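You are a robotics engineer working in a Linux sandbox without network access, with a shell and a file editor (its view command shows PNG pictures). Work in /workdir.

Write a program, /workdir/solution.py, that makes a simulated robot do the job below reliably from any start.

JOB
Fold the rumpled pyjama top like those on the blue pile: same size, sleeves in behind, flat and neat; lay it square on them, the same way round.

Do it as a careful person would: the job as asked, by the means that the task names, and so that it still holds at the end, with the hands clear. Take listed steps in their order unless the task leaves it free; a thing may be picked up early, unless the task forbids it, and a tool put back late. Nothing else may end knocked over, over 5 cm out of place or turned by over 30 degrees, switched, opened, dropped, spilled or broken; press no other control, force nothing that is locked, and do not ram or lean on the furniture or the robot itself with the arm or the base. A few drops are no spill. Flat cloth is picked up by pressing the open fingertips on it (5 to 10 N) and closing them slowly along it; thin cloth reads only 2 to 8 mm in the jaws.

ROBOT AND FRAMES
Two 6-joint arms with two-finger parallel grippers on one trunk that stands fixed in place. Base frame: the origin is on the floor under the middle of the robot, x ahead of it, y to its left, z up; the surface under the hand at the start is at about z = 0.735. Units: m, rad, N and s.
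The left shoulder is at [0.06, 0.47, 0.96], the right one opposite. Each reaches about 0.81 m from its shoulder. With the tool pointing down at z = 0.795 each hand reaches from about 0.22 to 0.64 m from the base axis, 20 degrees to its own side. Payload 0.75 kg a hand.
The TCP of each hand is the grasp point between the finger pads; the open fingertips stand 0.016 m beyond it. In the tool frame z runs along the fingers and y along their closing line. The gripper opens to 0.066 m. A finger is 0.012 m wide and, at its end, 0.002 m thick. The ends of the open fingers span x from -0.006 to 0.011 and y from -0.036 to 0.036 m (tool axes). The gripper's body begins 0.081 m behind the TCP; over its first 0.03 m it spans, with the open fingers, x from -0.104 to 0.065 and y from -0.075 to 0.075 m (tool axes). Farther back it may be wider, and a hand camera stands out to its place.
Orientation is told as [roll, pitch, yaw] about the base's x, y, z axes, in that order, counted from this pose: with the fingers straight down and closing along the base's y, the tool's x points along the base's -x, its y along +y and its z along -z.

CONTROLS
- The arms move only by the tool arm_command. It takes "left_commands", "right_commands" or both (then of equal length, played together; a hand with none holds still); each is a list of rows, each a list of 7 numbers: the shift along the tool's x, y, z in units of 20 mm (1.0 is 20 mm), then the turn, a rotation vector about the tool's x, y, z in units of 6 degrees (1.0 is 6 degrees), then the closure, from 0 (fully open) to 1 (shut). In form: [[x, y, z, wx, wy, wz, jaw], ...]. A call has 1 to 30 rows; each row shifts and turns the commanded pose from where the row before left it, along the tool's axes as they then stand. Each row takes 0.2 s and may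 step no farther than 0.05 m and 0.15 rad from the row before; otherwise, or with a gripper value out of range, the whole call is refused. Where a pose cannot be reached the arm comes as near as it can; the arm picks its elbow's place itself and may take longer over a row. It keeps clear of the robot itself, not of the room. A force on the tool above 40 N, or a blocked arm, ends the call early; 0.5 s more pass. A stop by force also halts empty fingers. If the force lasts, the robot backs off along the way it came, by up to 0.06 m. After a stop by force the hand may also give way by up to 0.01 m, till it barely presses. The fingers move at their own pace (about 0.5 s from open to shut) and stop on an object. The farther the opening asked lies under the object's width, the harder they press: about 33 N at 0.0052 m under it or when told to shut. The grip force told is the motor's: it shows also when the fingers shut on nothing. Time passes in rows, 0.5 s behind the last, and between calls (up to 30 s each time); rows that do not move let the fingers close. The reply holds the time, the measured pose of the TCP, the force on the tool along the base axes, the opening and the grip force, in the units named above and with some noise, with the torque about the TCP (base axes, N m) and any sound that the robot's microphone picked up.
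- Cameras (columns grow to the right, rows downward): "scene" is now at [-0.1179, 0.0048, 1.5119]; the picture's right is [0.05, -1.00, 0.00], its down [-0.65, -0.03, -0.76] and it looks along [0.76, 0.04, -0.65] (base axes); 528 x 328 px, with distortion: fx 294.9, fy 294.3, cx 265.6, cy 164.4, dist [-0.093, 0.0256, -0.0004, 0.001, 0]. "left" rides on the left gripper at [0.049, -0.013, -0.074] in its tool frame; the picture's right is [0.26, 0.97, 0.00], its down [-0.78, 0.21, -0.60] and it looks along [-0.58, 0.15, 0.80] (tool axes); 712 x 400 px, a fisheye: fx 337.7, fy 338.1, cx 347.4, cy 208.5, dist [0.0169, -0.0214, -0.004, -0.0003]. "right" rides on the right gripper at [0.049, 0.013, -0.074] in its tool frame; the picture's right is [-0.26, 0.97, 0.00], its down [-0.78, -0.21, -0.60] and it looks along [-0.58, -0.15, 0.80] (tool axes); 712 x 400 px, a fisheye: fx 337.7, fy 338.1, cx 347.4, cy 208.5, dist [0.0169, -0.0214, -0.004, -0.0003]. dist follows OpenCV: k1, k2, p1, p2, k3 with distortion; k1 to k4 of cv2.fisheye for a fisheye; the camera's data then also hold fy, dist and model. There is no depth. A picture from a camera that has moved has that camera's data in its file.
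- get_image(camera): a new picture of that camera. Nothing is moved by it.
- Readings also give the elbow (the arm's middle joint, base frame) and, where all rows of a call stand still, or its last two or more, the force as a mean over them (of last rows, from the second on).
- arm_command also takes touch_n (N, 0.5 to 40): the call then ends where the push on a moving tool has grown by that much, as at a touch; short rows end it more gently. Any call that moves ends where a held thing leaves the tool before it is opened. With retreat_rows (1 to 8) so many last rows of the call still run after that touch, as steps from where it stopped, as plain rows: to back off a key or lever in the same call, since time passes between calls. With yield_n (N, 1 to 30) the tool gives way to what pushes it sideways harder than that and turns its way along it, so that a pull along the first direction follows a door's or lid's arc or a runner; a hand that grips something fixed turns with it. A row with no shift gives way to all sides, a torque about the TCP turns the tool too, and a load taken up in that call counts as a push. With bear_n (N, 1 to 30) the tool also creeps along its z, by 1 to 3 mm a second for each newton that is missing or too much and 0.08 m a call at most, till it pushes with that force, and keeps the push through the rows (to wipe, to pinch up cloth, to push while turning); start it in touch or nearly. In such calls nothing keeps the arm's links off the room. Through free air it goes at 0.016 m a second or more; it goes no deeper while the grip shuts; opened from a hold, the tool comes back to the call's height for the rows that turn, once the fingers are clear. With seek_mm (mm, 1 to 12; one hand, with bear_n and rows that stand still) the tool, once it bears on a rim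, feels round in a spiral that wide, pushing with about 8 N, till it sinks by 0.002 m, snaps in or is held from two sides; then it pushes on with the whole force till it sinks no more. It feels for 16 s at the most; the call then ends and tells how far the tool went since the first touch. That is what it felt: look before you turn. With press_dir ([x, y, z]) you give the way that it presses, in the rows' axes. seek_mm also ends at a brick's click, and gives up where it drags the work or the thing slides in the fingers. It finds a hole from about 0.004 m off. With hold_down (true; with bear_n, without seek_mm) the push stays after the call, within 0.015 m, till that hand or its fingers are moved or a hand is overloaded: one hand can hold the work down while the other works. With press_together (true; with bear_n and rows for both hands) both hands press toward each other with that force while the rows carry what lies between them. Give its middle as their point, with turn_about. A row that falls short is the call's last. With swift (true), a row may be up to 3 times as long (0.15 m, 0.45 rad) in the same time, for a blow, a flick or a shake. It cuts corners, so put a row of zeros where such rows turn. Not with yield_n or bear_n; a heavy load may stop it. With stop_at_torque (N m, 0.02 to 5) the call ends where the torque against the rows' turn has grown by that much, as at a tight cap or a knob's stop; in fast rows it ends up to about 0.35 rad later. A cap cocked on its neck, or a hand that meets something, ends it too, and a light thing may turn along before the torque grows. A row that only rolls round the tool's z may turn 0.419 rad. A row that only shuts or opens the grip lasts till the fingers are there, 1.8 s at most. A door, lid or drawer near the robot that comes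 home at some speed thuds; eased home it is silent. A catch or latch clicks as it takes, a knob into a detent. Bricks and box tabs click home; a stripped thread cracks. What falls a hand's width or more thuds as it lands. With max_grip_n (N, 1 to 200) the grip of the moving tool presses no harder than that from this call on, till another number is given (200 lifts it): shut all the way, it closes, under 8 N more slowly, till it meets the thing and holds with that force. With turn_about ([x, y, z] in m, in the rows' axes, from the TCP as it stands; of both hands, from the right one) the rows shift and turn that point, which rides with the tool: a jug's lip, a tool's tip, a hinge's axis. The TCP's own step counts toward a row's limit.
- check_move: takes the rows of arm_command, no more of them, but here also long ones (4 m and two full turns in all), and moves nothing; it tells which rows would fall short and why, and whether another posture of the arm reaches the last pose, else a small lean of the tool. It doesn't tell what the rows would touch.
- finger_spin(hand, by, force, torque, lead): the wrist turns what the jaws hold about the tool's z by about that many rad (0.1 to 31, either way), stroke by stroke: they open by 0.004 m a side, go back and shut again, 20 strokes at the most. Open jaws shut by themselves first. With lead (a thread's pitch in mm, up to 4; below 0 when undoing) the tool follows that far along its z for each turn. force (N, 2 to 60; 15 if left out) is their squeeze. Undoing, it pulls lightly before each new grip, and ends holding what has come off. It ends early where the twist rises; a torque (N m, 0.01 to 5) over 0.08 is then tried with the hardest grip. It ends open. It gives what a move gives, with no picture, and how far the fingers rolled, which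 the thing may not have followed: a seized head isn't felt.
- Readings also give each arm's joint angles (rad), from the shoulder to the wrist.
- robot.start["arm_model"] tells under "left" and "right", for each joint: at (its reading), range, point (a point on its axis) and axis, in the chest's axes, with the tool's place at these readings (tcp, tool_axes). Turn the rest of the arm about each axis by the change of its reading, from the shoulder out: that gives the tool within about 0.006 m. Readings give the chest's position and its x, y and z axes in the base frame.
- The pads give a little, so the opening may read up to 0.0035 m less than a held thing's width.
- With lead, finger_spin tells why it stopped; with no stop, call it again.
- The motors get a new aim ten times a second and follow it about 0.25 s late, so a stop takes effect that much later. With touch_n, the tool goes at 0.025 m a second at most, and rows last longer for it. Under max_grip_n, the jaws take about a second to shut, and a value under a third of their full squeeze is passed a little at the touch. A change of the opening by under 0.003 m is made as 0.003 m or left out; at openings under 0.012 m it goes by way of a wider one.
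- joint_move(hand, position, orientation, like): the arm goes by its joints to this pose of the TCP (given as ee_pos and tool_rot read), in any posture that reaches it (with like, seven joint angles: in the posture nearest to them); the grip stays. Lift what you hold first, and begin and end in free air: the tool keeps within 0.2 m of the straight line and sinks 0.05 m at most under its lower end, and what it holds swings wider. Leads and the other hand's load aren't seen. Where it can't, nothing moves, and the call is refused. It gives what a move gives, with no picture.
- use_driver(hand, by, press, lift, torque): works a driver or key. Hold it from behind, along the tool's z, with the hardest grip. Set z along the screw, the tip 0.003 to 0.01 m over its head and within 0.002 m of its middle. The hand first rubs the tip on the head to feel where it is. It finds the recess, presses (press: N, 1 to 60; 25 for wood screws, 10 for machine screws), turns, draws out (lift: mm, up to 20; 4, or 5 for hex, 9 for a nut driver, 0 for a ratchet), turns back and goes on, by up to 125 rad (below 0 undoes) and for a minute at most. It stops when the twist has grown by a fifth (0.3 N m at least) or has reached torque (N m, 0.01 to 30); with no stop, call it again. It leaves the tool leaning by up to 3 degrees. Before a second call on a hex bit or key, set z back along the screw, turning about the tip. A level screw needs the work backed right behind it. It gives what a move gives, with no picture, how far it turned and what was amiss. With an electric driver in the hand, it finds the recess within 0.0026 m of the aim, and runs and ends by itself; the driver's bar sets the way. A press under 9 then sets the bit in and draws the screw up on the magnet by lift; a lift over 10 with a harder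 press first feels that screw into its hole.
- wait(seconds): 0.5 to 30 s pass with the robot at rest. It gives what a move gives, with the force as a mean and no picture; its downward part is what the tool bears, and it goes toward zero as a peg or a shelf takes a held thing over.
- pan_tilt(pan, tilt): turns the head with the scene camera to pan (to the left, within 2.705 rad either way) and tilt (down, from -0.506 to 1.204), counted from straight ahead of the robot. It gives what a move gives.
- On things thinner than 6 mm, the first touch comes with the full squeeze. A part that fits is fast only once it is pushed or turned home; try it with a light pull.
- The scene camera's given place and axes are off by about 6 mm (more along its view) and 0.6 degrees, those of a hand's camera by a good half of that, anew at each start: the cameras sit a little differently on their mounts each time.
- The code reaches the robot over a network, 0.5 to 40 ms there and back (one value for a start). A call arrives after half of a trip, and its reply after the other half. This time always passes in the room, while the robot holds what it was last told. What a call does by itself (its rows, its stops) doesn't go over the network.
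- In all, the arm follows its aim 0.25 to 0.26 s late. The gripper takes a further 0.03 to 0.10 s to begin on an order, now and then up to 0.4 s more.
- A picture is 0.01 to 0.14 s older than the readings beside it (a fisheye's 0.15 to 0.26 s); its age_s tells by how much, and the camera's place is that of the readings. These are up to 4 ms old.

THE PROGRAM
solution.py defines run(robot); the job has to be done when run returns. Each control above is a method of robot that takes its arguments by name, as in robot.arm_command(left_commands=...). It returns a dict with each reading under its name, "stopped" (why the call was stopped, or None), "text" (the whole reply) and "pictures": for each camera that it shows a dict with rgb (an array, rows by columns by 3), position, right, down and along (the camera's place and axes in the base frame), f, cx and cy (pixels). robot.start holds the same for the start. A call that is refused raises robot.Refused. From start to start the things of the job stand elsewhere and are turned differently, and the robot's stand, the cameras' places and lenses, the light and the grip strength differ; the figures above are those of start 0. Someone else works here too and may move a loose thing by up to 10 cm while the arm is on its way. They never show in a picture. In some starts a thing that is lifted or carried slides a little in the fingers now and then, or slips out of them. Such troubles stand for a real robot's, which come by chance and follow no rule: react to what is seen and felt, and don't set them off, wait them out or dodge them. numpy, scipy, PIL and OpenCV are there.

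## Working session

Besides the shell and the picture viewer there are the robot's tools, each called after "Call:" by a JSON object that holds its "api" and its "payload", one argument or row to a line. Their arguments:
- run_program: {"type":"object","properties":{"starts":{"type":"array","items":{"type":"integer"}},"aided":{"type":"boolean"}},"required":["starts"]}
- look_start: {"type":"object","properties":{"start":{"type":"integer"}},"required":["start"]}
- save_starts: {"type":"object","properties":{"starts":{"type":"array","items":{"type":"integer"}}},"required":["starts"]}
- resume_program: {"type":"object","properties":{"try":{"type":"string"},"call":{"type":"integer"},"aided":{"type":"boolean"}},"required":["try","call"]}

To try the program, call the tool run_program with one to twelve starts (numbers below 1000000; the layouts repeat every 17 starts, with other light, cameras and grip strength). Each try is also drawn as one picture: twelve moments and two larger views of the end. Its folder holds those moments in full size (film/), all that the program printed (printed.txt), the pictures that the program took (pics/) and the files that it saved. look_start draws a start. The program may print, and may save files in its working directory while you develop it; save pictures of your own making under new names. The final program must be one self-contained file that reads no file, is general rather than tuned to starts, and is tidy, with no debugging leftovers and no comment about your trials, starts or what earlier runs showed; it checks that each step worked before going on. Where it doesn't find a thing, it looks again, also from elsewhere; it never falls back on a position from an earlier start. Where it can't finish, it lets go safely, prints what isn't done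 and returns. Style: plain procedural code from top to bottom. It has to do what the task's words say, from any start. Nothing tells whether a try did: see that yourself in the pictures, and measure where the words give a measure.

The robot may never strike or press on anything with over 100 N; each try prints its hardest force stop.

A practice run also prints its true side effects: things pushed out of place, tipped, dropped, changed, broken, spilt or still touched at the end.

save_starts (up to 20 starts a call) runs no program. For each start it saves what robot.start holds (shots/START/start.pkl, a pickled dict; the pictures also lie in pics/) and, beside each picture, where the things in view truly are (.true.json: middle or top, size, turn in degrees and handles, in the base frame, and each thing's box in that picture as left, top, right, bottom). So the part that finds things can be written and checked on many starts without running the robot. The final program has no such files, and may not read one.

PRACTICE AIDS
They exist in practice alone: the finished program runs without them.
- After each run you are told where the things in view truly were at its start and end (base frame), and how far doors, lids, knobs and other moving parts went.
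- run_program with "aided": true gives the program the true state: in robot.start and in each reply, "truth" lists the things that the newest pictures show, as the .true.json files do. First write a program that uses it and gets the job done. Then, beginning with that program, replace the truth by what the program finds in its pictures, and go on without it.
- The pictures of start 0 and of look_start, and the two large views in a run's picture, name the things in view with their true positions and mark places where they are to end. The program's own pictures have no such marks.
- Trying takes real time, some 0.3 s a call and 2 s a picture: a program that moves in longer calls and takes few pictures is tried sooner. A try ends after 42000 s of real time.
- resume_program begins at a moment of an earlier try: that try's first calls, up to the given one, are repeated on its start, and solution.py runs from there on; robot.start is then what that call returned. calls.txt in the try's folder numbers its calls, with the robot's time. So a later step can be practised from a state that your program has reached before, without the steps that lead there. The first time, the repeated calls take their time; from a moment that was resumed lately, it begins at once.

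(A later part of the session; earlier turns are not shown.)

View /workdir/pics/a.png

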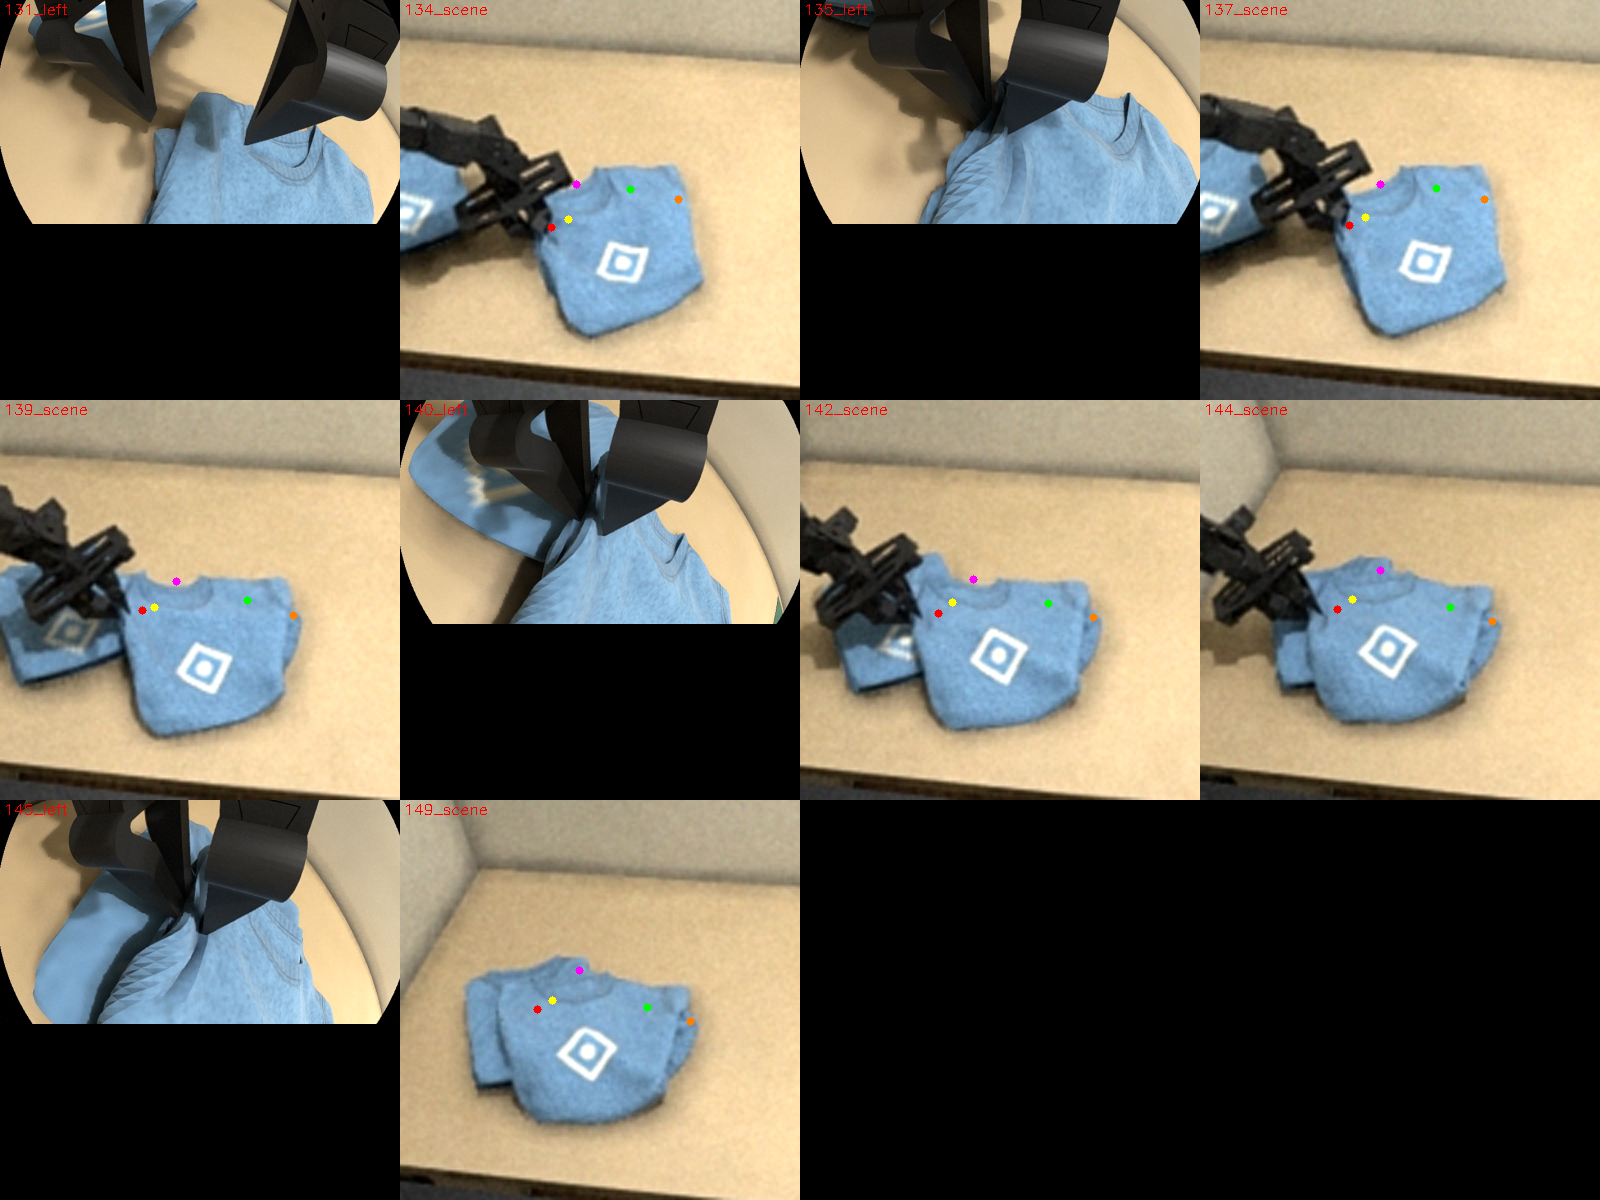

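```bash
cd /workdir/dev; ls; wc -l p*.py x*.py hooks.py; cat build.sh
```

```text
all.py
base0.py
base1.py
build.sh
fake.py
grid.py
hooks.py
lg.sh
mont.py
old
p1_core.py
p2_table.py
p2_zfit.py
p3_air.py
p4_pinch.py
p5_fold.py
p6_pile.py
p8_begin.py
sim1.py
sm.sh
tst.py
x4.py
x5.py
x6.py
xc.py
xr.py
zoom.py
  304 p1_core.py
   96 p2_table.py
  118 p2_zfit.py
  168 p3_air.py
   91 p4_pinch.py
  148 p5_fold.py
   76 p6_pile.py
   10 p8_begin.py
   38 x4.py
    7 x5.py
   29 x6.py
    8 xc.py
   29 xr.py
   54 hooks.py
 1176 total
#!/bin/bash
cd /workdir/dev; cat p[0-8]_*.py "$@" hooks.py > ../solution.py; python3 -m py_compile ../solution.py
```

```bash
cd /workdir/dev; cat p1_core.py p2_table.py
```

```text
"""Spread a rumpled pyjama top, fold it like those on the pile and lay it on them."""
import cv2
import numpy as np
from scipy import ndimage, optimize
from scipy.spatial.transform import Rotation

HANDS = ("left", "right")
SIDE = {"left": 1.0, "right": -1.0}
OTHER = {"left": "right", "right": "left"}
SHOULDER = {"left": np.array([0.06, 0.47, 0.96]), "right": np.array([0.06, -0.47, 0.96])}
TOOL_DOWN = np.diag([-1.0, 1.0, -1.0])
UP = np.array([0.0, 0.0, 1.0])
TOOL_LENGTH = 0.2       # wrist to TCP
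ARM_LENGTH = 0.606      # shoulder to wrist
WRIST_REACH = 0.588     # the same with the elbow still a little bent
TCP_REACH = 0.765
FULL_OPENING = 0.066
TABLE_Z = 0.735

CELL = 0.002            # the map of the table: rows run along x, columns along y
MAP_X = np.arange(0.16, 0.92, CELL)
MAP_Y = np.arange(-0.50, 0.66, CELL)
MAP_XY = np.stack(np.meshgrid(MAP_X, MAP_Y, indexing="ij"), axis=-1)

state = {}


# ---------------------------------------------------------------- geometry

def unit(v):
    return np.asarray(v, float) / (np.linalg.norm(v) + 1e-12)


def heading(v):
    return np.arctan2(v[1], v[0])


def direction(angle):
    return np.array([np.cos(angle), np.sin(angle)])


def wrap(angle):
    return (angle + np.pi) % (2 * np.pi) - np.pi


def at(xy, z):
    return np.array([xy[0], xy[1], z])


def arm_heading(hand, point):
    return heading(np.asarray(point)[:2] - SHOULDER[hand][:2])


def tool_axes(hand, point, angles):
    """The tool's axes from its outward tilt, sideways lean and twist, all counted from the arm's own plane."""
    tilt, lean, twist = angles
    turn = Rotation.from_euler("z", arm_heading(hand, point)) * Rotation.from_euler("YXZ", [-tilt, lean, twist])
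    return turn.as_matrix() @ TOOL_DOWN


def tool_angles(hand, point, axes):
    turn = Rotation.from_euler("z", -arm_heading(hand, point)) * Rotation.from_matrix(axes @ TOOL_DOWN)
    return turn.as_euler("YXZ") * [-1, 1, 1]


def posture(hand, point, tilt, lean):
    """Distance from the shoulder to the wrist, and how far the wrist bends down from the forearm."""
    offset = point - SHOULDER[hand]
    out = np.hypot(np.hypot(offset[0], offset[1]) - TOOL_LENGTH * np.sin(tilt) * np.cos(lean), TOOL_LENGTH * np.sin(lean))
    rise = offset[2] + TOOL_LENGTH * np.cos(tilt) * np.cos(lean)
    stretch = np.hypot(out, rise)
    forearm = np.arctan2(rise, out) - np.arccos(np.minimum(stretch / ARM_LENGTH, 1.0))
    return stretch, forearm + np.pi / 2 - tilt


def within_reach(hand, point, angles):
    """The nearest pose in which neither the elbow nor the wrist comes close to straight."""
    offset = point - SHOULDER[hand]
    point = SHOULDER[hand] + offset * min(1.0, TCP_REACH / np.linalg.norm(offset))
    tilts = np.arange(-0.9, 2.3, 0.002)
    for lean in np.linspace(angles[1], 0.0, 41):
        stretch, bend = posture(hand, point, tilts, lean)
        fine = tilts[(stretch <= WRIST_REACH) & (np.hypot(bend, lean) >= 0.25) & (bend >= 0) & (bend <= 2.1)]
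        if len(fine):
            break
    return point, np.array([np.clip(angles[0], fine[0], fine[-1]), lean, angles[2]])


def tilted(tilt):
    return np.array([tilt, 0.0, 0.0])


def leaning(hand, point, yaw, pitch, toward):
    """The angles of a tool that is turned by yaw and whose fingers lean by pitch toward a heading."""
    turn = Rotation.from_rotvec(pitch * at(direction(toward - np.pi / 2), 0.0)) * Rotation.from_euler("z", yaw)
    return tool_angles(hand, point, turn.as_matrix() @ TOOL_DOWN)


# ---------------------------------------------------------------- motion

def measured(hand):
    reading = state["reading"]
    turn = Rotation.from_euler("xyz", reading[hand + "_tool_rot"]).as_matrix()
    return np.array(reading[hand + "_ee_pos"]), turn @ TOOL_DOWN


def aim_as_measured(hand):
    point, axes = measured(hand)
    state["aim"][hand] = (point, tool_angles(hand, point, axes))


def place(hand):
    return state["aim"][hand][0]


def angles_of(hand):
    return state["aim"][hand][1]


def holding(hand):
    return state["jaw"][hand] == 1.0 and state["reading"][hand + "_width"] > 0.0006


def closure(opening):
    return 1.0 - opening / FULL_OPENING


def play(paths, **options):
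    """Run one row for each (point, angles, closure) of the hands' paths; True if all were run."""
    count = len(next(iter(paths.values())))
    for first in range(0, count, 30):
        commands = {}
        for hand, path in paths.items():
            point, axes = place(hand), tool_axes(hand, *state["aim"][hand])
            rows = []
            for next_point, angles, jaw in path[first:first + 30]:
                next_axes = tool_axes(hand, next_point, angles)
                shift = axes.T @ (next_point - point) / 0.02
                turn = Rotation.from_matrix(axes.T @ next_axes).as_rotvec() / np.radians(6)
                rows.append([float(v) for v in (*shift, *turn, jaw)])
                point, axes = next_point, next_axes
            commands[hand + "_commands"] = rows
            state["aim"][hand], state["jaw"][hand] = (point, angles), jaw
        reply = state["reading"] = state["robot"].arm_command(**commands, **options)
        if reply["stopped"] or "out of reach" in reply["text"]:
            for hand in paths:
                aim_as_measured(hand)
            return False
    return True


def follow(*legs, step=0.048, rest=0, **options):
    """Move through waypoints; each leg maps a hand to (point, angles) or (point, angles, closure)."""
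    hands = [hand for hand in HANDS if any(hand in leg for leg in legs)]
    last = {hand: np.hstack([*state["aim"][hand], state["jaw"][hand]]) for hand in hands}
    paths = {hand: [] for hand in hands}
    for leg in legs:
        fine, effort = {}, np.zeros(60)
        for hand in hands:
            goal = last[hand].copy()
            if hand in leg:
                goal[:4 + len(leg[hand])] = np.hstack(leg[hand])
            fine[hand] = np.linspace(last[hand], goal, 61)
            for row in fine[hand][1:]:
                row[:3], row[3:6] = within_reach(hand, row[:3], row[3:6])
            turns = Rotation.from_matrix([tool_axes(hand, row[:3], row[3:6]) for row in fine[hand]])
            effort = np.max([effort, np.linalg.norm(np.diff(fine[hand][:, :3], axis=0), axis=1) / step,
                             (turns[:-1].inv() * turns[1:]).magnitude() / 0.135], axis=0)
            last[hand] = fine[hand][-1]
        effort = np.append(0.0, np.cumsum(effort + 1e-6))
        for mark in np.linspace(0, effort[-1], int(np.ceil(effort[-1])) + 1)[1:]:
            for hand in hands:
                row = np.array([np.interp(mark, effort, column) for column in fine[hand].T])
                paths[hand].append((row[:3], row[3:6], float(np.clip(row[6], 0, 1))))
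    return play({hand: path + path[-1:] * rest for hand, path in paths.items()}, **options)


def settle(targets, tolerance=0.005):
    """Make up for the joints' friction: move on by what each hand is still short of its target."""
    short = {hand: point - measured(hand)[0] for hand, point in targets.items()}
    if max(np.linalg.norm(way) for way in short.values()) > tolerance:
        follow({hand: (place(hand) + way, angles_of(hand)) for hand, way in short.items()})


def set_jaws(hands, *closures, **options):
    """One row for each closure, with the hands standing still."""
    return play({hand: [(*state["aim"][hand], jaw) for jaw in closures] for hand in hands}, **options)


def parked(hand):
    return np.array([0.24, SIDE[hand] * 0.50, 1.03]), tilted(0.3), 0.0


def turn_head(pan, tilt):
    if state.get("head") != (pan, tilt):
        state["reading"] = state["robot"].pan_tilt(pan=pan, tilt=tilt)
        state["head"] = (pan, tilt)


# ---------------------------------------------------------------- pictures

def picture(camera):
    pic = dict(state["robot"].get_image(camera=camera)["pictures"][camera])
    pic["camera"] = camera
    if camera == "scene":
        pic["given"] = dict(pic)
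        pic = remounted(pic, state["mount"])
    return pic


def remounted(pic, error):
    """The picture with its camera turned and shifted on its mount."""
    axes = camera_axes(pic["given"])
    right, down, along = Rotation.from_rotvec(error[:3]).as_matrix() @ axes
    return dict(pic, right=right, down=down, along=along, position=pic["given"]["position"] + error[3:] @ axes)


def add_sighting(pic, seen, found):
    """Correct the scene camera's mount with a point that it saw at one place and a hand found at another."""
    state["sightings"].append((pic, project(pic, seen), found))

    def misfit(error):
        pixels = [(project(remounted(view, error), point) - pixel) / 1.5 for view, pixel, point in state["sightings"]]
        return np.hstack([*pixels, error[:3] / 0.012, error[3:] / 0.007])
    state["mount"] = optimize.least_squares(misfit, state["mount"], loss="soft_l1", x_scale=0.01).x


def camera_axes(pic):
    return np.stack([pic["right"], pic["down"], pic["along"]])


def project(pic, points):
    """Pixels (column, row) of points in the base frame."""
    local = (np.asarray(points, float) - pic["position"]) @ camera_axes(pic).T
    x, y, z = local[..., 0], local[..., 1], local[..., 2]
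    k = pic["dist"]
    if pic["model"] == "fisheye":
        radius = np.hypot(x, y) + 1e-9
        angle = np.minimum(np.arctan2(radius, z), 1.4)
        scale = angle * (1 + k[0] * angle ** 2 + k[1] * angle ** 4 + k[2] * angle ** 6 + k[3] * angle ** 8) / radius
        u, v = x * scale, y * scale
    else:
        x, y = x / np.maximum(z, 1e-3), y / np.maximum(z, 1e-3)
        r2 = np.minimum(x * x + y * y, 2.0)
        scale = 1 + k[0] * r2 + k[1] * r2 ** 2 + k[4] * r2 ** 3
        u = x * scale + 2 * k[2] * x * y + k[3] * (r2 + 2 * x * x)
        v = y * scale + k[2] * (r2 + 2 * y * y) + 2 * k[3] * x * y
    return np.stack([pic["f"] * u + pic["cx"], pic["fy"] * v + pic["cy"]], axis=-1)


def rays(pic, pixels):
    """Unit directions in the base frame through pixels (column, row)."""
    lens = np.array([[pic["f"], 0, pic["cx"]], [0, pic["fy"], pic["cy"]], [0, 0, 1.0]])
    undistort = cv2.fisheye.undistortPoints if pic["model"] == "fisheye" else cv2.undistortPoints
    flat = undistort(np.asarray(pixels, float).reshape(-1, 1, 2), lens, np.asarray(pic["dist"], float))[:, 0]
    result = np.column_stack([flat, np.ones(len(flat))]) @ camera_axes(pic)
    return result / np.linalg.norm(result, axis=1, keepdims=True)


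def sample(pic, image, points, outside=0.0):
    """The image's values at the pixels of an array of points."""
    pixels = project(pic, points).astype(np.float32)
    shape = pixels.shape[:-1]
    pixels = pixels.reshape(shape[0], -1, 2)
    values = cv2.remap(image.astype(np.float32), pixels[..., 0], pixels[..., 1], cv2.INTER_LINEAR,
                       borderValue=outside)
    return values.reshape(shape + image.shape[2:])


def map_points(z):
    return np.dstack([MAP_XY, np.full(MAP_XY.shape[:2], z)])


def hues(pic):
    """Blue against red and against green, as logarithms, and the brightness."""
    rgb = cv2.GaussianBlur(pic["rgb"].astype(np.float32), (0, 0), 0.7 if pic["camera"] == "scene" else 1.3) + 4
    return np.log(rgb[..., 2] / rgb[..., 0]), np.log(rgb[..., 2] / rgb[..., 1]), rgb.mean(axis=2)


def learn_table_colour(pic):
    """Each camera has its own colour cast; the bare table serves as its grey card."""
    values = sample(pic, np.dstack(hues(pic)), map_points(TABLE_Z)[80:280:3, 130:500:3]).reshape(-1, 3)
    values = values[values[:, 2] > 0.6 * np.percentile(values[:, 2], 90)]
    warm = values[values[:, 0] < np.percentile(values[:, 0], 20) + 0.12]
    state["cast"][pic["camera"]] = np.median(warm[:, :2], axis=0)


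def blueness(pic):
    """About 0 on the table, the wall and the mat, 0.5 on the cloth's outline and 1 on the cloth."""
    red, green, _ = hues(pic)
    cast = state["cast"][pic["camera"]]
    return np.minimum((red - cast[0]) / 0.92, (green - cast[1] - 0.05) / 0.43)


def cloth_pixels(pic):
    blue = blueness(pic)
    sure = ndimage.binary_opening(blue > 0.68, np.ones((2, 2)))
    shaded = ndimage.binary_opening(blue > 0.46, np.ones((3, 3)))
    return ndimage.binary_dilation(sure, iterations=25, mask=shaded)


def largest(mask):
    labels, count = ndimage.label(mask)
    return labels == 1 + np.argmax(np.bincount(labels.ravel())[1:]) if count else mask


# ---------------------------------------------------------------- the table and the pile

PILE_SIZE = np.array([0.229, 0.189])    # along and across a folded top
PILE_TOP = TABLE_Z + 0.042


def table_picture():
    turn_head(0.1, 0.85)
    return picture("scene")


def cloth_map(pic, z):
    """Where the plane at height z looks blue, prints and creases included."""
    points = map_points(z)
    blue = sample(pic, blueness(pic), points)
    sure = ndimage.binary_opening(blue > 0.72, np.ones((3, 3))) & (MAP_XY[..., 0] > state.get("edge", 0.0) - 0.03)
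    mask = ndimage.binary_dilation(sure, iterations=6, mask=blue > 0.52)
    holes, count = ndimage.label(ndimage.binary_fill_holes(mask) & ~mask)
    small = np.bincount(holes.ravel()) < 0.007 / CELL ** 2
    return mask | (small[holes] & (holes > 0)), blue


def print_map(mask, blue):
    """The pale print within the cloth."""
    return ndimage.binary_erosion(mask, iterations=5) & (blue < 0.62)


def find_front_edge(pic):
    red, _, light = (sample(pic, layer, map_points(TABLE_Z))[:, 140:330] for layer in hues(pic))
    bare = (np.abs(red - state["cast"]["scene"][0]) < 0.2) & (light > 0.5 * np.median(light))
    return MAP_X[np.argmax(bare.mean(axis=1) > 0.5)]


def box_coordinates(centre, angle, points=MAP_XY):
    offset = points - centre
    return offset @ direction(angle), offset @ direction(angle + np.pi / 2)


def find_pile(pic):
    """Middle of the pile's top and the heading of its collar: a blue rectangle with the print on one half."""
    mask, blue = cloth_map(pic, PILE_TOP)
    layers = [layer[::2, ::2].astype(np.float32) for layer in (mask, print_map(mask, blue))]
    grid = np.stack(np.meshgrid(*[np.arange(-45, 46) * 2 * CELL] * 2, indexing="ij"), axis=-1)
    best = (-np.inf,)
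    for angle in np.radians(np.arange(0, 360, 5)):
        along, across = box_coordinates(0.0, angle, grid)
        outside = np.maximum(np.abs(along) - PILE_SIZE[0] / 2, np.abs(across) - PILE_SIZE[1] / 2)
        rim, band = (outside < 0) & (outside > -0.025), (outside > 0.008) & (outside < 0.03)
        spot = np.abs(along + 0.05) + np.abs(across) < 0.05
        kernels = rim / rim.sum() - band / band.sum(), spot / spot.sum()
        score = sum(cv2.filter2D(layer, -1, kernel.astype(np.float32), borderType=cv2.BORDER_CONSTANT)
                    for layer, kernel in zip(layers, kernels))
        row, column = np.unravel_index(score.argmax(), score.shape)
        best = max(best, (score.max(), MAP_X[2 * row], MAP_Y[2 * column], wrap(angle)))
    return {"score": best[0], "centre": np.array(best[1:3]), "angle": best[3]}


def pile_shadow(pic, pile, z, margin):
    """The part of the plane at height z that the pile hides from the camera."""
    hidden = np.zeros(MAP_XY.shape[:2], bool)
    eye = pic["position"]
    for level in np.linspace(TABLE_Z, PILE_TOP, 4):
        seen = eye[:2] + (MAP_XY - eye[:2]) * (eye[2] - level) / (eye[2] - z)
        along, across = box_coordinates(pile["centre"], pile["angle"], seen)
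        hidden |= (np.abs(along) < PILE_SIZE[0] / 2 + margin) & (np.abs(across) < PILE_SIZE[1] / 2 + margin)
    return hidden


def find_right_limit(pic):
    """The left end of the small things that stand to the right: they differ sharply from their surroundings."""
    light = np.clip(sample(pic, hues(pic)[2], map_points(TABLE_Z)), 0, 255).astype(np.uint8)
    around = cv2.medianBlur(light, 21).astype(float)
    busy = ndimage.uniform_filter((np.abs(light - around) > 0.2 * around).astype(float), 7) > 0.3
    busy &= ~ndimage.binary_dilation(cloth_map(pic, TABLE_Z)[0], iterations=12)
    busy &= (np.abs(MAP_XY[..., 0] - state["edge"] - 0.22) < 0.2) & (MAP_XY[..., 1] < 0)
    return max(MAP_XY[busy][:, 1], default=MAP_Y[0])


def survey(z=TABLE_Z + 0.003):
    """With the hands out of the way, look at the table: the picture, the outline of the loose top and its print."""
    follow({hand: parked(hand) for hand in HANDS})
    pic = table_picture()
    first = remounted(state.setdefault("first_picture", pic), state["mount"])
    state["edge"] = find_front_edge(first)
    pile = find_pile(pic)
    if "pile" not in state or pile["score"] > 1.0:
        state["pile"] = pile
    corners = [state["pile"]["centre"][1] + along * np.sin(state["pile"]["angle"]) + across * np.cos(state["pile"]["angle"])
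               for along, across in PILE_SIZE / 2 * [[1, 1], [1, -1], [-1, 1], [-1, -1]]]
    state["lane"] = (find_right_limit(first), min(corners))
    mask, blue = cloth_map(pic, z)
    hidden = pile_shadow(pic, state["pile"], z, 0.012)
    mask = largest(ndimage.binary_opening(mask & ~hidden, np.ones((3, 3))))
    return {"pic": pic, "mask": mask, "print": print_map(mask, blue), "hidden": hidden, "z": z}
```

```bash
cd /workdir/dev; cat p2_zfit.py p3_air.py p4_pinch.py
```

```text
# ---------------------------------------------------------------- the shape of the top

LENGTH, BODY, FOLD_LINE = 0.42, 0.15, PILE_SIZE[1] / 2      # BODY and FOLD_LINE are counted from the middle
PRINT_SPOT = (0.0, -0.152)
# One half of the outline, as (to the left, toward the collar) from the nape, with the name of the stretch before it.
OPEN_SHAPE = [((0.0, 0.0), ""), ((0.03, 0.002), "neck"), ((0.05, 0.012), "neck"), ((0.065, 0.0), "neck"),
              ((0.145, -0.036), "shoulder"), ((0.245, -0.098), "sleeve"), ((0.193, -0.178), "sleeve"),
              ((BODY, -0.165), "sleeve"), ((BODY, -LENGTH), "side"), ((0.0, -LENGTH), "hem")]
STRIP_SHAPE = OPEN_SHAPE[:4] + [((FOLD_LINE, -0.014), "shoulder"), ((FOLD_LINE, -LENGTH), "side"), ((0.0, -LENGTH), "hem")]


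def on_top(fit, points):
    """Table positions of points given as (to the left, toward the collar) from the nape."""
    axes = np.stack([direction(fit["angle"] + np.pi / 2), direction(fit["angle"])])
    return fit["nape"] + (np.asarray(points) * fit["scale"]) @ axes


def in_top(fit, points):
    along, across = box_coordinates(fit["nape"], fit["angle"], points)
    return np.stack([across, along], axis=-1) / fit["scale"]


def lookup(layer, points):
    cells = (np.asarray(points) - MAP_XY[0, 0]) / CELL
    return ndimage.map_coordinates(np.asarray(layer, float), np.moveaxis(cells, -1, 0), order=1, mode="nearest")


def depth_in(mask):
    """The distance from the outline: above 0 inside, below 0 outside."""
    return CELL * ndimage.gaussian_filter(ndimage.distance_transform_edt(mask) - ndimage.distance_transform_edt(~mask), 1)


def half_shape(side, folded):
    return STRIP_SHAPE if side in folded else OPEN_SHAPE


def outline_samples(folded):
    """Points along the outline of a top with these sides folded in, their outward normals and their (name, side)."""
    points, normals, names = [], [], []
    for side in (1, -1):
        shape = half_shape(side, folded)
        for (start, _), (end, name) in zip(shape, shape[1:]):
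            edge = np.subtract(end, start)
            count = int(np.ceil(np.linalg.norm(edge) / 0.008))
            for share in (np.arange(count) + 0.5) / count:
                points.append((start + share * edge) * [side, 1])
                normals.append(unit([-edge[1], edge[0]]) * [side, 1])
                names.append((name, side))
    return np.array(points), np.array(normals), names


def rough_fits(mask, folded, angles):
    """The best place of the shape for each angle, as (score, angle, nape)."""
    polygon = [(side * a, b + 0.2) for side in (1, -1) for (a, b), _ in half_shape(side, folded)[::side]]
    image, step = mask[::2, ::2].astype(np.float32), 2 * CELL
    for angle in angles:
        corners = on_top({"nape": 0.0, "angle": angle, "scale": 1.0}, polygon) / step + 75
        inside = cv2.fillPoly(np.zeros((151, 151), np.uint8), [np.round(corners[:, ::-1]).astype(np.int32)], 1)
        depth = ndimage.distance_transform_edt(inside) - ndimage.distance_transform_edt(1 - inside)
        kernel = np.clip(depth / 2, -1, 1) * np.clip(2 - np.abs(depth) / 3, 0, 1) + 0.3 * inside
        score = cv2.filter2D(image, -1, kernel.astype(np.float32), borderType=cv2.BORDER_CONSTANT)
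        row, column = np.unravel_index(score.argmax(), score.shape)
        yield score.max(), angle, MAP_XY[2 * row, 2 * column] + 0.2 * direction(angle)


def fit_top(mask, folded=(), near_angle=None):
    """Where the top lies, and for each (name, side) how much of that stretch of its outline shows."""
    angles = np.radians(np.arange(0, 360, 5)) if near_angle is None else near_angle + np.radians(np.arange(-30, 31, 5))
    depth = depth_in(mask)
    points, normals, names = outline_samples(folded)

    def as_fit(values):
        return {"nape": values[:2], "angle": values[2], "scale": 1 + [0.02, 0.06] * np.tanh(values[3:])}

    def showing(values, tolerance):
        inner, rim, outer = (lookup(depth, on_top(as_fit(values), points + way * normals)) for way in (-0.008, 0, 0.008))
        return (np.abs(rim) < tolerance) & (inner - outer > 0.009)

    fits = []
    for _, angle, nape in sorted(rough_fits(mask, folded, angles), key=lambda fit: -fit[0])[:6]:
        values = np.array([*nape, angle, 0.0, 0.0])
        for tolerance in (0.02, 0.012, 0.008):
            rim = points[showing(values, tolerance)]
            values = optimize.least_squares(
                lambda v: np.hstack([lookup(depth, on_top(as_fit(v), rim)) / 0.004, 2 * v[3:]]),
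                values, loss="soft_l1", x_scale=[0.01, 0.01, 0.05, 1, 1], max_nfev=15).x
        shown = showing(values, 0.013)
        parts = {part: np.mean([seen for seen, name in zip(shown, names) if name == part]) for part in set(names)}
        fits.append(dict(as_fit(values), score=showing(values, 0.008).mean(), shows=parts))
    return max(fits, key=lambda fit: fit["score"])


def edge_at(mask, fit, side, along):
    """How far from the middle line the cloth ends on one side, at this place along the top."""
    cloth = in_top(fit, MAP_XY[mask])
    return np.median([np.max(side * cloth[np.abs(cloth[:, 1] - along - way) < 0.003, 0], initial=0.0)
                      for way in np.linspace(-0.012, 0.012, 5)])


def tip_of(mask, way, radius=0.035):
    """The cloth's farthest point in a direction, and the middle of the cloth around that point."""
    cloth = MAP_XY[mask]
    tip = cloth[np.argmax(cloth @ way)]
    return tip, cloth[np.linalg.norm(cloth - tip, axis=1) < radius].mean(axis=0)


def best_side(fit):
    """The side of the top whose outline shows best, and how well its worst stretch does."""
    showing = {side: [fit["shows"][part, side] for part in ("shoulder", "sleeve", "side")] for side in (1, -1)}
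    side = max(showing, key=lambda side: sum(showing[side]))
    return side, min(showing[side])


def face_up(view, fit):
    near = np.linalg.norm(in_top(fit, MAP_XY[view["print"]]) - PRINT_SPOT, axis=1) < 0.05
    return near.sum() * CELL ** 2 > 0.0004


# ---------------------------------------------------------------- shaking out the heap

def hang_pose(hand, z):
    return np.array([0.42, SIDE[hand] * 0.1, z]), tilted(1.4)


def ready_pose(hand, z):
    return np.array([0.38, SIDE[hand] * 0.16, z]), tilted(1.1), 0.0


def pick_heap():
    """Take a shallow hold in the middle of whatever lies there; the hand that has it, or None."""
    for height in (0.045, 0.025, 0.012):
        mask = survey(TABLE_Z + height / 2)["mask"]
        if mask.sum() * CELL ** 2 < 0.008:
            continue
        depth = ndimage.distance_transform_edt(mask)
        spot = MAP_XY[np.unravel_index(depth.argmax(), depth.shape)]
        hand = "left" if np.linalg.norm(spot - SHOULDER["left"][:2]) < 0.7 or spot[1] > 0 else "right"
        point = at(spot, TABLE_Z + height - 0.008)
        angles = within_reach(hand, point + 0.05 * UP, tilted(0.0))[1]
        follow({hand: (point + 0.13 * UP, angles)}, {hand: (point + 0.03 * UP, angles)}, {hand: (point, angles)})
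        set_jaws([hand], 0.35, 0.7, 1.0)
        if holding(hand):
            follow({hand: (point + 0.15 * UP, angles)},
                   {hand: hang_pose(hand, 1.4), OTHER[hand]: ready_pose(OTHER[hand], 1.12)})
            if holding(hand):
                return hand
        follow({hand: (place(hand) + 0.12 * UP, angles_of(hand), 0.0)})
    return None


def lowest_in_scene(holder):
    """The scene camera's place and its line of sight to the lower end of what hangs from the hand."""
    turn_head(0.0, 0.52)
    pic = picture("scene")
    drop, aside = np.meshgrid(np.arange(0, 0.66, 0.002), np.arange(-0.14, 0.14, 0.002), indexing="ij")
    grid = measured(holder)[0] + np.dstack([np.full(drop.shape, 0.02), aside, -drop])
    labels, _ = ndimage.label(ndimage.binary_closing(sample(pic, cloth_pixels(pic), grid) > 0.5, iterations=4))
    upper = labels[20:80]
    if not upper.any():
        return None
    cloth = labels == np.bincount(upper[upper > 0]).argmax()
    last = np.flatnonzero(cloth.any(axis=1))[-1]
    return pic["position"], at(grid[last - 3:last + 1][cloth[last - 3:last + 1]].mean(axis=0), grid[last, 0, 2])


def lowest_from_hand(hand, eye, tip, span):
    """Cross the scene camera's line from the eye to the tip with the hand camera's line to the lowest cloth."""
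    pic = picture(hand)
    ahead = unit((tip - pic["position"]) * [1, 1, 0])
    rise, aside = np.meshgrid(np.arange(-span, span, 0.001), np.arange(-span, span, 0.001), indexing="ij")
    grid = tip + rise[..., None] * UP + aside[..., None] * np.cross(UP, ahead)
    blue = ndimage.binary_opening(hues(pic)[0] - state["cast"][hand][0] > 0.42, np.ones((5, 5)))
    labels, _ = ndimage.label(sample(pic, blue, grid) > 0.5)
    cloth = np.isin(labels, labels[-1]) & (labels > 0)
    if cloth.sum() < 100:
        return None
    first = np.argmax(cloth.any(axis=1))
    sight = at(grid[first:first + 12][cloth[first:first + 12]].mean(axis=0), grid[first, 0, 2]) - pic["position"]
    share = np.linalg.solve(np.column_stack([sight[:2], (eye - tip)[:2]]), (eye - pic["position"])[:2])[0]
    return pic["position"] + share * sight


def take_lowest(holder):
    """With the free hand, take the lowest tip of what hangs from the holder; the length between them, or None."""
    hand, angles = OTHER[holder], tilted(1.25)
    for depth in (0.026, 0.034, 0.042):
        line = lowest_in_scene(holder) if holding(holder) else None
        if line is None:
            return None
        eye, tip = line
        for back, rise, span in ((0.15, 0.02, 0.1), (0.055, -0.008, 0.035)):
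            point = at(tip[:2] - back * direction(arm_heading(hand, tip)), max(tip[2], 0.84) + rise)
            follow({hand: (point, angles, 0.0)}, rest=1)
            found = lowest_from_hand(hand, eye, tip, span)
            if found is not None:
                tip = found
        grip = tip + depth * UP + 0.004 * measured(hand)[1][:, 2]
        aim = grip + (place(hand) - measured(hand)[0]) * [1, 1, 0]
        follow({hand: (aim - (depth + 0.016) * UP, angles)}, {hand: (aim, angles)}, step=0.03)
        settle({hand: grip})
        set_jaws([hand], 1.0)
        if holding(hand):
            return np.linalg.norm(measured(hand)[0] - measured(holder)[0])
        follow({hand: (grip - 0.05 * UP, angles, 0.0)}, {hand: ready_pose(hand, grip[2] - 0.03)}, rest=2)
    return None


def abreast(x, y, z, gap, tilt):
    """Both hands side by side, gap apart."""
    return {hand: (np.array([x, y + SIDE[hand] * gap / 2, z]), tilted(tilt)) for hand in HANDS}


def hand_over(giver, length):
    """Let go with one hand, so that the cloth swings down clear of the other and then hangs from it."""
    taker = OTHER[giver]
    follow(abreast(0.43, 0.0, 1.3, 0.85 * length, 1.3))
    set_jaws([giver], 0.0)
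    follow({giver: (place(giver) + [-0.04, SIDE[giver] * 0.08, 0.0], angles_of(giver))},
           {giver: ready_pose(giver, 1.08), taker: hang_pose(taker, 1.51)}, rest=2)
    return taker


def sleeve_hand():
    """Which hand has a sleeve, if the top hangs flat between that sleeve and the opposite corner of the hem."""
    turn_head(0.0, 0.52)
    pic = picture("scene")
    held = {hand: measured(hand)[0] for hand in HANDS}
    middle = (held["left"] + held["right"]) / 2
    drop, y = MAP_XY[..., 0] - 0.3, MAP_XY[..., 1]
    plane = np.dstack([np.full(y.shape, middle[0] + 0.02), y, middle[2] - drop])
    mask = ndimage.binary_fill_holes(sample(pic, cloth_pixels(pic), plane) > 0.5)
    fit = fit_top(largest(mask & (drop < 0.38) & (y < held["left"][1]) & (y > held["right"][1])))
    if fit["score"] < 0.3:
        return None
    return "left" if fit["nape"][1] > middle[1] else "right"


def let_go(ahead=-0.02):
    set_jaws(HANDS, 0.3)
    follow({hand: (place(hand) + [ahead, 0.0, 0.1], angles_of(hand)) for hand in HANDS})


def lay_diagonally(sleeve, gap):
    """Draw the stretched top onto the table toward the robot, the sleeve ending nearest to it."""
    right, left = state["lane"]
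    right -= 0.04 * (sleeve == "left")
    hem_y = np.clip((right + left) / 2 - SIDE[sleeve] * 0.22, right + 0.02, left - 0.025)
    hem = np.array([state["edge"] + 0.15, hem_y])
    back = direction(SIDE[sleeve] * 0.35)
    ends = {OTHER[sleeve]: hem, sleeve: hem + gap * SIDE[sleeve] * direction(heading(back) + np.pi / 2)}
    legs = [{hand: (at(end + way * back, TABLE_Z + height), tilted(tilt)) for hand, end in ends.items()}
            for way, height, tilt in ((0.33, 0.35, 1.1), (0.05, 0.075, 0.6), (0.0, 0.045, 0.4))]
    last = legs[-1][sleeve][0]
    last[1] = np.clip(last[1], right - 0.02, left + 0.06)
    follow(*legs)
    let_go()


def spread_heap():
    """Hang the top from its lowest tips in turn till it is held across its diagonal, and lay it down so."""
    holder = pick_heap()
    length = take_lowest(holder) if holder else None
    for _ in range(4):
        if length is None:
            break
        if length > 0.44:
            follow(abreast(0.5, -0.04, 1.22, length + 0.015, 1.2), rest=2)
            sleeve = sleeve_hand()
            if sleeve and all(holding(hand) for hand in HANDS):
                lay_diagonally(sleeve, length + 0.015)
                return
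        holder = hand_over(holder, length)
        length = take_lowest(holder)
    put_down()


def put_down():
    """Lower whatever the hands hold onto the free part of the table and let go."""
    holders = [hand for hand in HANDS if holding(hand)]
    if holders:
        poses = abreast(state["edge"] + 0.17, np.mean(state["lane"]), TABLE_Z + 0.1, 0.3 * (len(holders) - 1), 0.5)
        follow({hand: poses[hand] if hand in holders else parked(hand) for hand in HANDS})
        set_jaws(holders, 0.0)
        follow({hand: (place(hand) + 0.12 * UP, angles_of(hand)) for hand in holders})


# ---------------------------------------------------------------- pinching cloth off the table

WIGGLE = 0.0012         # a row that only shuts the grip would wait for the fingers
FINGERTIP = np.array([0.0025, 0.0, 0.016])      # between the ends of the fingers, in the tool's axes


def tip_pose(hand, spot, height, yaw, pitch, toward):
    """The pose that puts the fingertips at this height over the spot, leaning more than asked if it has to."""
    tips = at(spot, TABLE_Z + height)
    point = tips + FINGERTIP[2] * UP
    while (np.cos(toward - arm_heading(hand, tips)) > 0.65 and pitch < 0.75 + 2 * height
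           and posture(hand, point, *leaning(hand, tips, yaw, pitch, toward)[:2])[0] > WRIST_REACH):
        pitch += 0.02
    angles = within_reach(hand, point, leaning(hand, tips, yaw, pitch, toward))[1]
    return tips - tool_axes(hand, tips, angles) @ FINGERTIP, angles


def plan_grip(hand, spot, closing, leeway=0.0, yaw_near=None, least_pitch=0.0):
    """The most upright grip with level fingertips that closes along a heading, or None if out of reach."""
    point = at(spot, TABLE_Z + 0.035)
    yaw_near = arm_heading(hand, point) if yaw_near is None else yaw_near
    for miss in sorted(np.arange(-leeway, leeway + 0.01, 0.1), key=abs):
        yaw = yaw_near + wrap(2 * (closing + np.pi / 2 - yaw_near)) / 2 + miss
        outward = np.cos(yaw - arm_heading(hand, point)) > 0
        for pitch in np.arange(least_pitch, 0.75, 0.02) if outward else -np.arange(0.0, 0.5, 0.02):
            if posture(hand, point, *leaning(hand, point, yaw, pitch, yaw)[:2])[0] < WRIST_REACH - 0.008:
                return {"spot": np.array(spot), "yaw": yaw, "pitch": pitch}
    return None


def grip_pose(hand, grip, height, shift=0.0):
    lean = grip["pitch"] * direction(grip["yaw"]) + grip.get("roll", 0.0)
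    return tip_pose(hand, grip["spot"] + shift, height, grip["yaw"], np.linalg.norm(lean), heading(lean))


def hand_offset(hand, view, spot):
    """How far the hand's own camera finds the cloth around a spot from where the scene camera saw it."""
    pic = picture(hand)
    light = hues(pic)[2]
    lit = ndimage.binary_erosion(light > 0.28 * np.percentile(light, 90), iterations=4)
    wide = np.stack(np.meshgrid(*[np.arange(-120, 121) * 0.001] * 2, indexing="ij"), axis=-1)
    near = wide[35:-35, 35:-35]
    points = np.dstack([spot + near, np.full(near.shape[:2], view["z"])])
    blue = sample(pic, blueness(pic), points)
    usable = (sample(pic, lit, points) > 0.9) & (lookup(ndimage.binary_dilation(view["hidden"], iterations=8), spot + near) < 0.5)
    usable &= points[..., 0] > state["edge"] + 0.01
    seen = usable * ((blue > 0.6) * 1.0 - (blue < 0.25)) * np.exp(-(near ** 2).sum(axis=-1) / 0.08 ** 2)
    known = np.clip(lookup(depth_in(view["mask"]), spot + wide) / 0.004, -1, 1)
    shifts = wide[85:-85, 85:-85]
    score = cv2.matchTemplate(known.astype(np.float32), seen.astype(np.float32), cv2.TM_CCORR)
    score -= 0.25 * ((shifts / 0.001) ** 2).sum(axis=-1)
    best = np.unravel_index(score.argmax(), score.shape)
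    return -shifts[best] if score[best] > 0.75 * np.abs(seen).sum() else None


def pinch(grips, view, opening, keep=None):
    """Press the open fingertips on the cloth and close them slowly; the finger on the side `keep` stands still."""
    jaw = closure(opening)
    follow({hand: (*grip_pose(hand, grip, 0.13), jaw) for hand, grip in grips.items()},
           {hand: grip_pose(hand, grip, 0.045) for hand, grip in grips.items()}, rest=1)
    for hand, grip in grips.items():
        offset = hand_offset(hand, view, grip["spot"])
        if offset is None:
            return False
        add_sighting(view["pic"], at(grip["spot"], view["z"]), at(grip["spot"] + offset, view["z"]))
        grip["spot"] = grip["spot"] + offset
    short = {hand: place(hand) - measured(hand)[0] for hand in grips}
    poses = {hand: grip_pose(hand, grip, grip.get("hover", 0.016)) for hand, grip in grips.items()}
    follow({hand: (point + short[hand], angles) for hand, (point, angles) in poses.items()}, step=0.02)
    settle({hand: at(point, measured(hand)[0][2]) for hand, (point, _) in poses.items()}, 0.004)
    widths = [opening] * 6 + list(np.arange(opening - 0.008, 0.012, -0.008)) + [0.0]
    paths = {}
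    for hand in grips:
        axes = measured(hand)[1]
        drift = np.zeros(3) if keep is None else np.sign(axes[:2, 1] @ keep[hand]) * axes[:, 1] * [0.5, 0.5, 0.0]
        paths[hand] = [(place(hand) + (opening - width) * drift + WIGGLE * axes[:, 0] * (row > 4 and (len(widths) - row) % 2 == 0),
                        angles_of(hand), closure(width)) for row, width in enumerate(widths)]
    down = unit(sum(-measured(hand)[1][2] for hand in grips))
    play(paths, bear_n=7.0, press_dir=[float(v) for v in down])
    for hand, grip in grips.items():
        state["aim"][hand] = (at(place(hand), measured(hand)[0][2] - 0.008), angles_of(hand))
        grip["spot"] = (measured(hand)[0] + measured(hand)[1] @ FINGERTIP)[:2]
    return all(holding(hand) for hand in grips)


def back_off(hands):
    """Open the fingers and rise clear of the cloth."""
    set_jaws(hands, 0.3)
    follow({hand: (place(hand) + 0.12 * UP, angles_of(hand)) for hand in hands})
```

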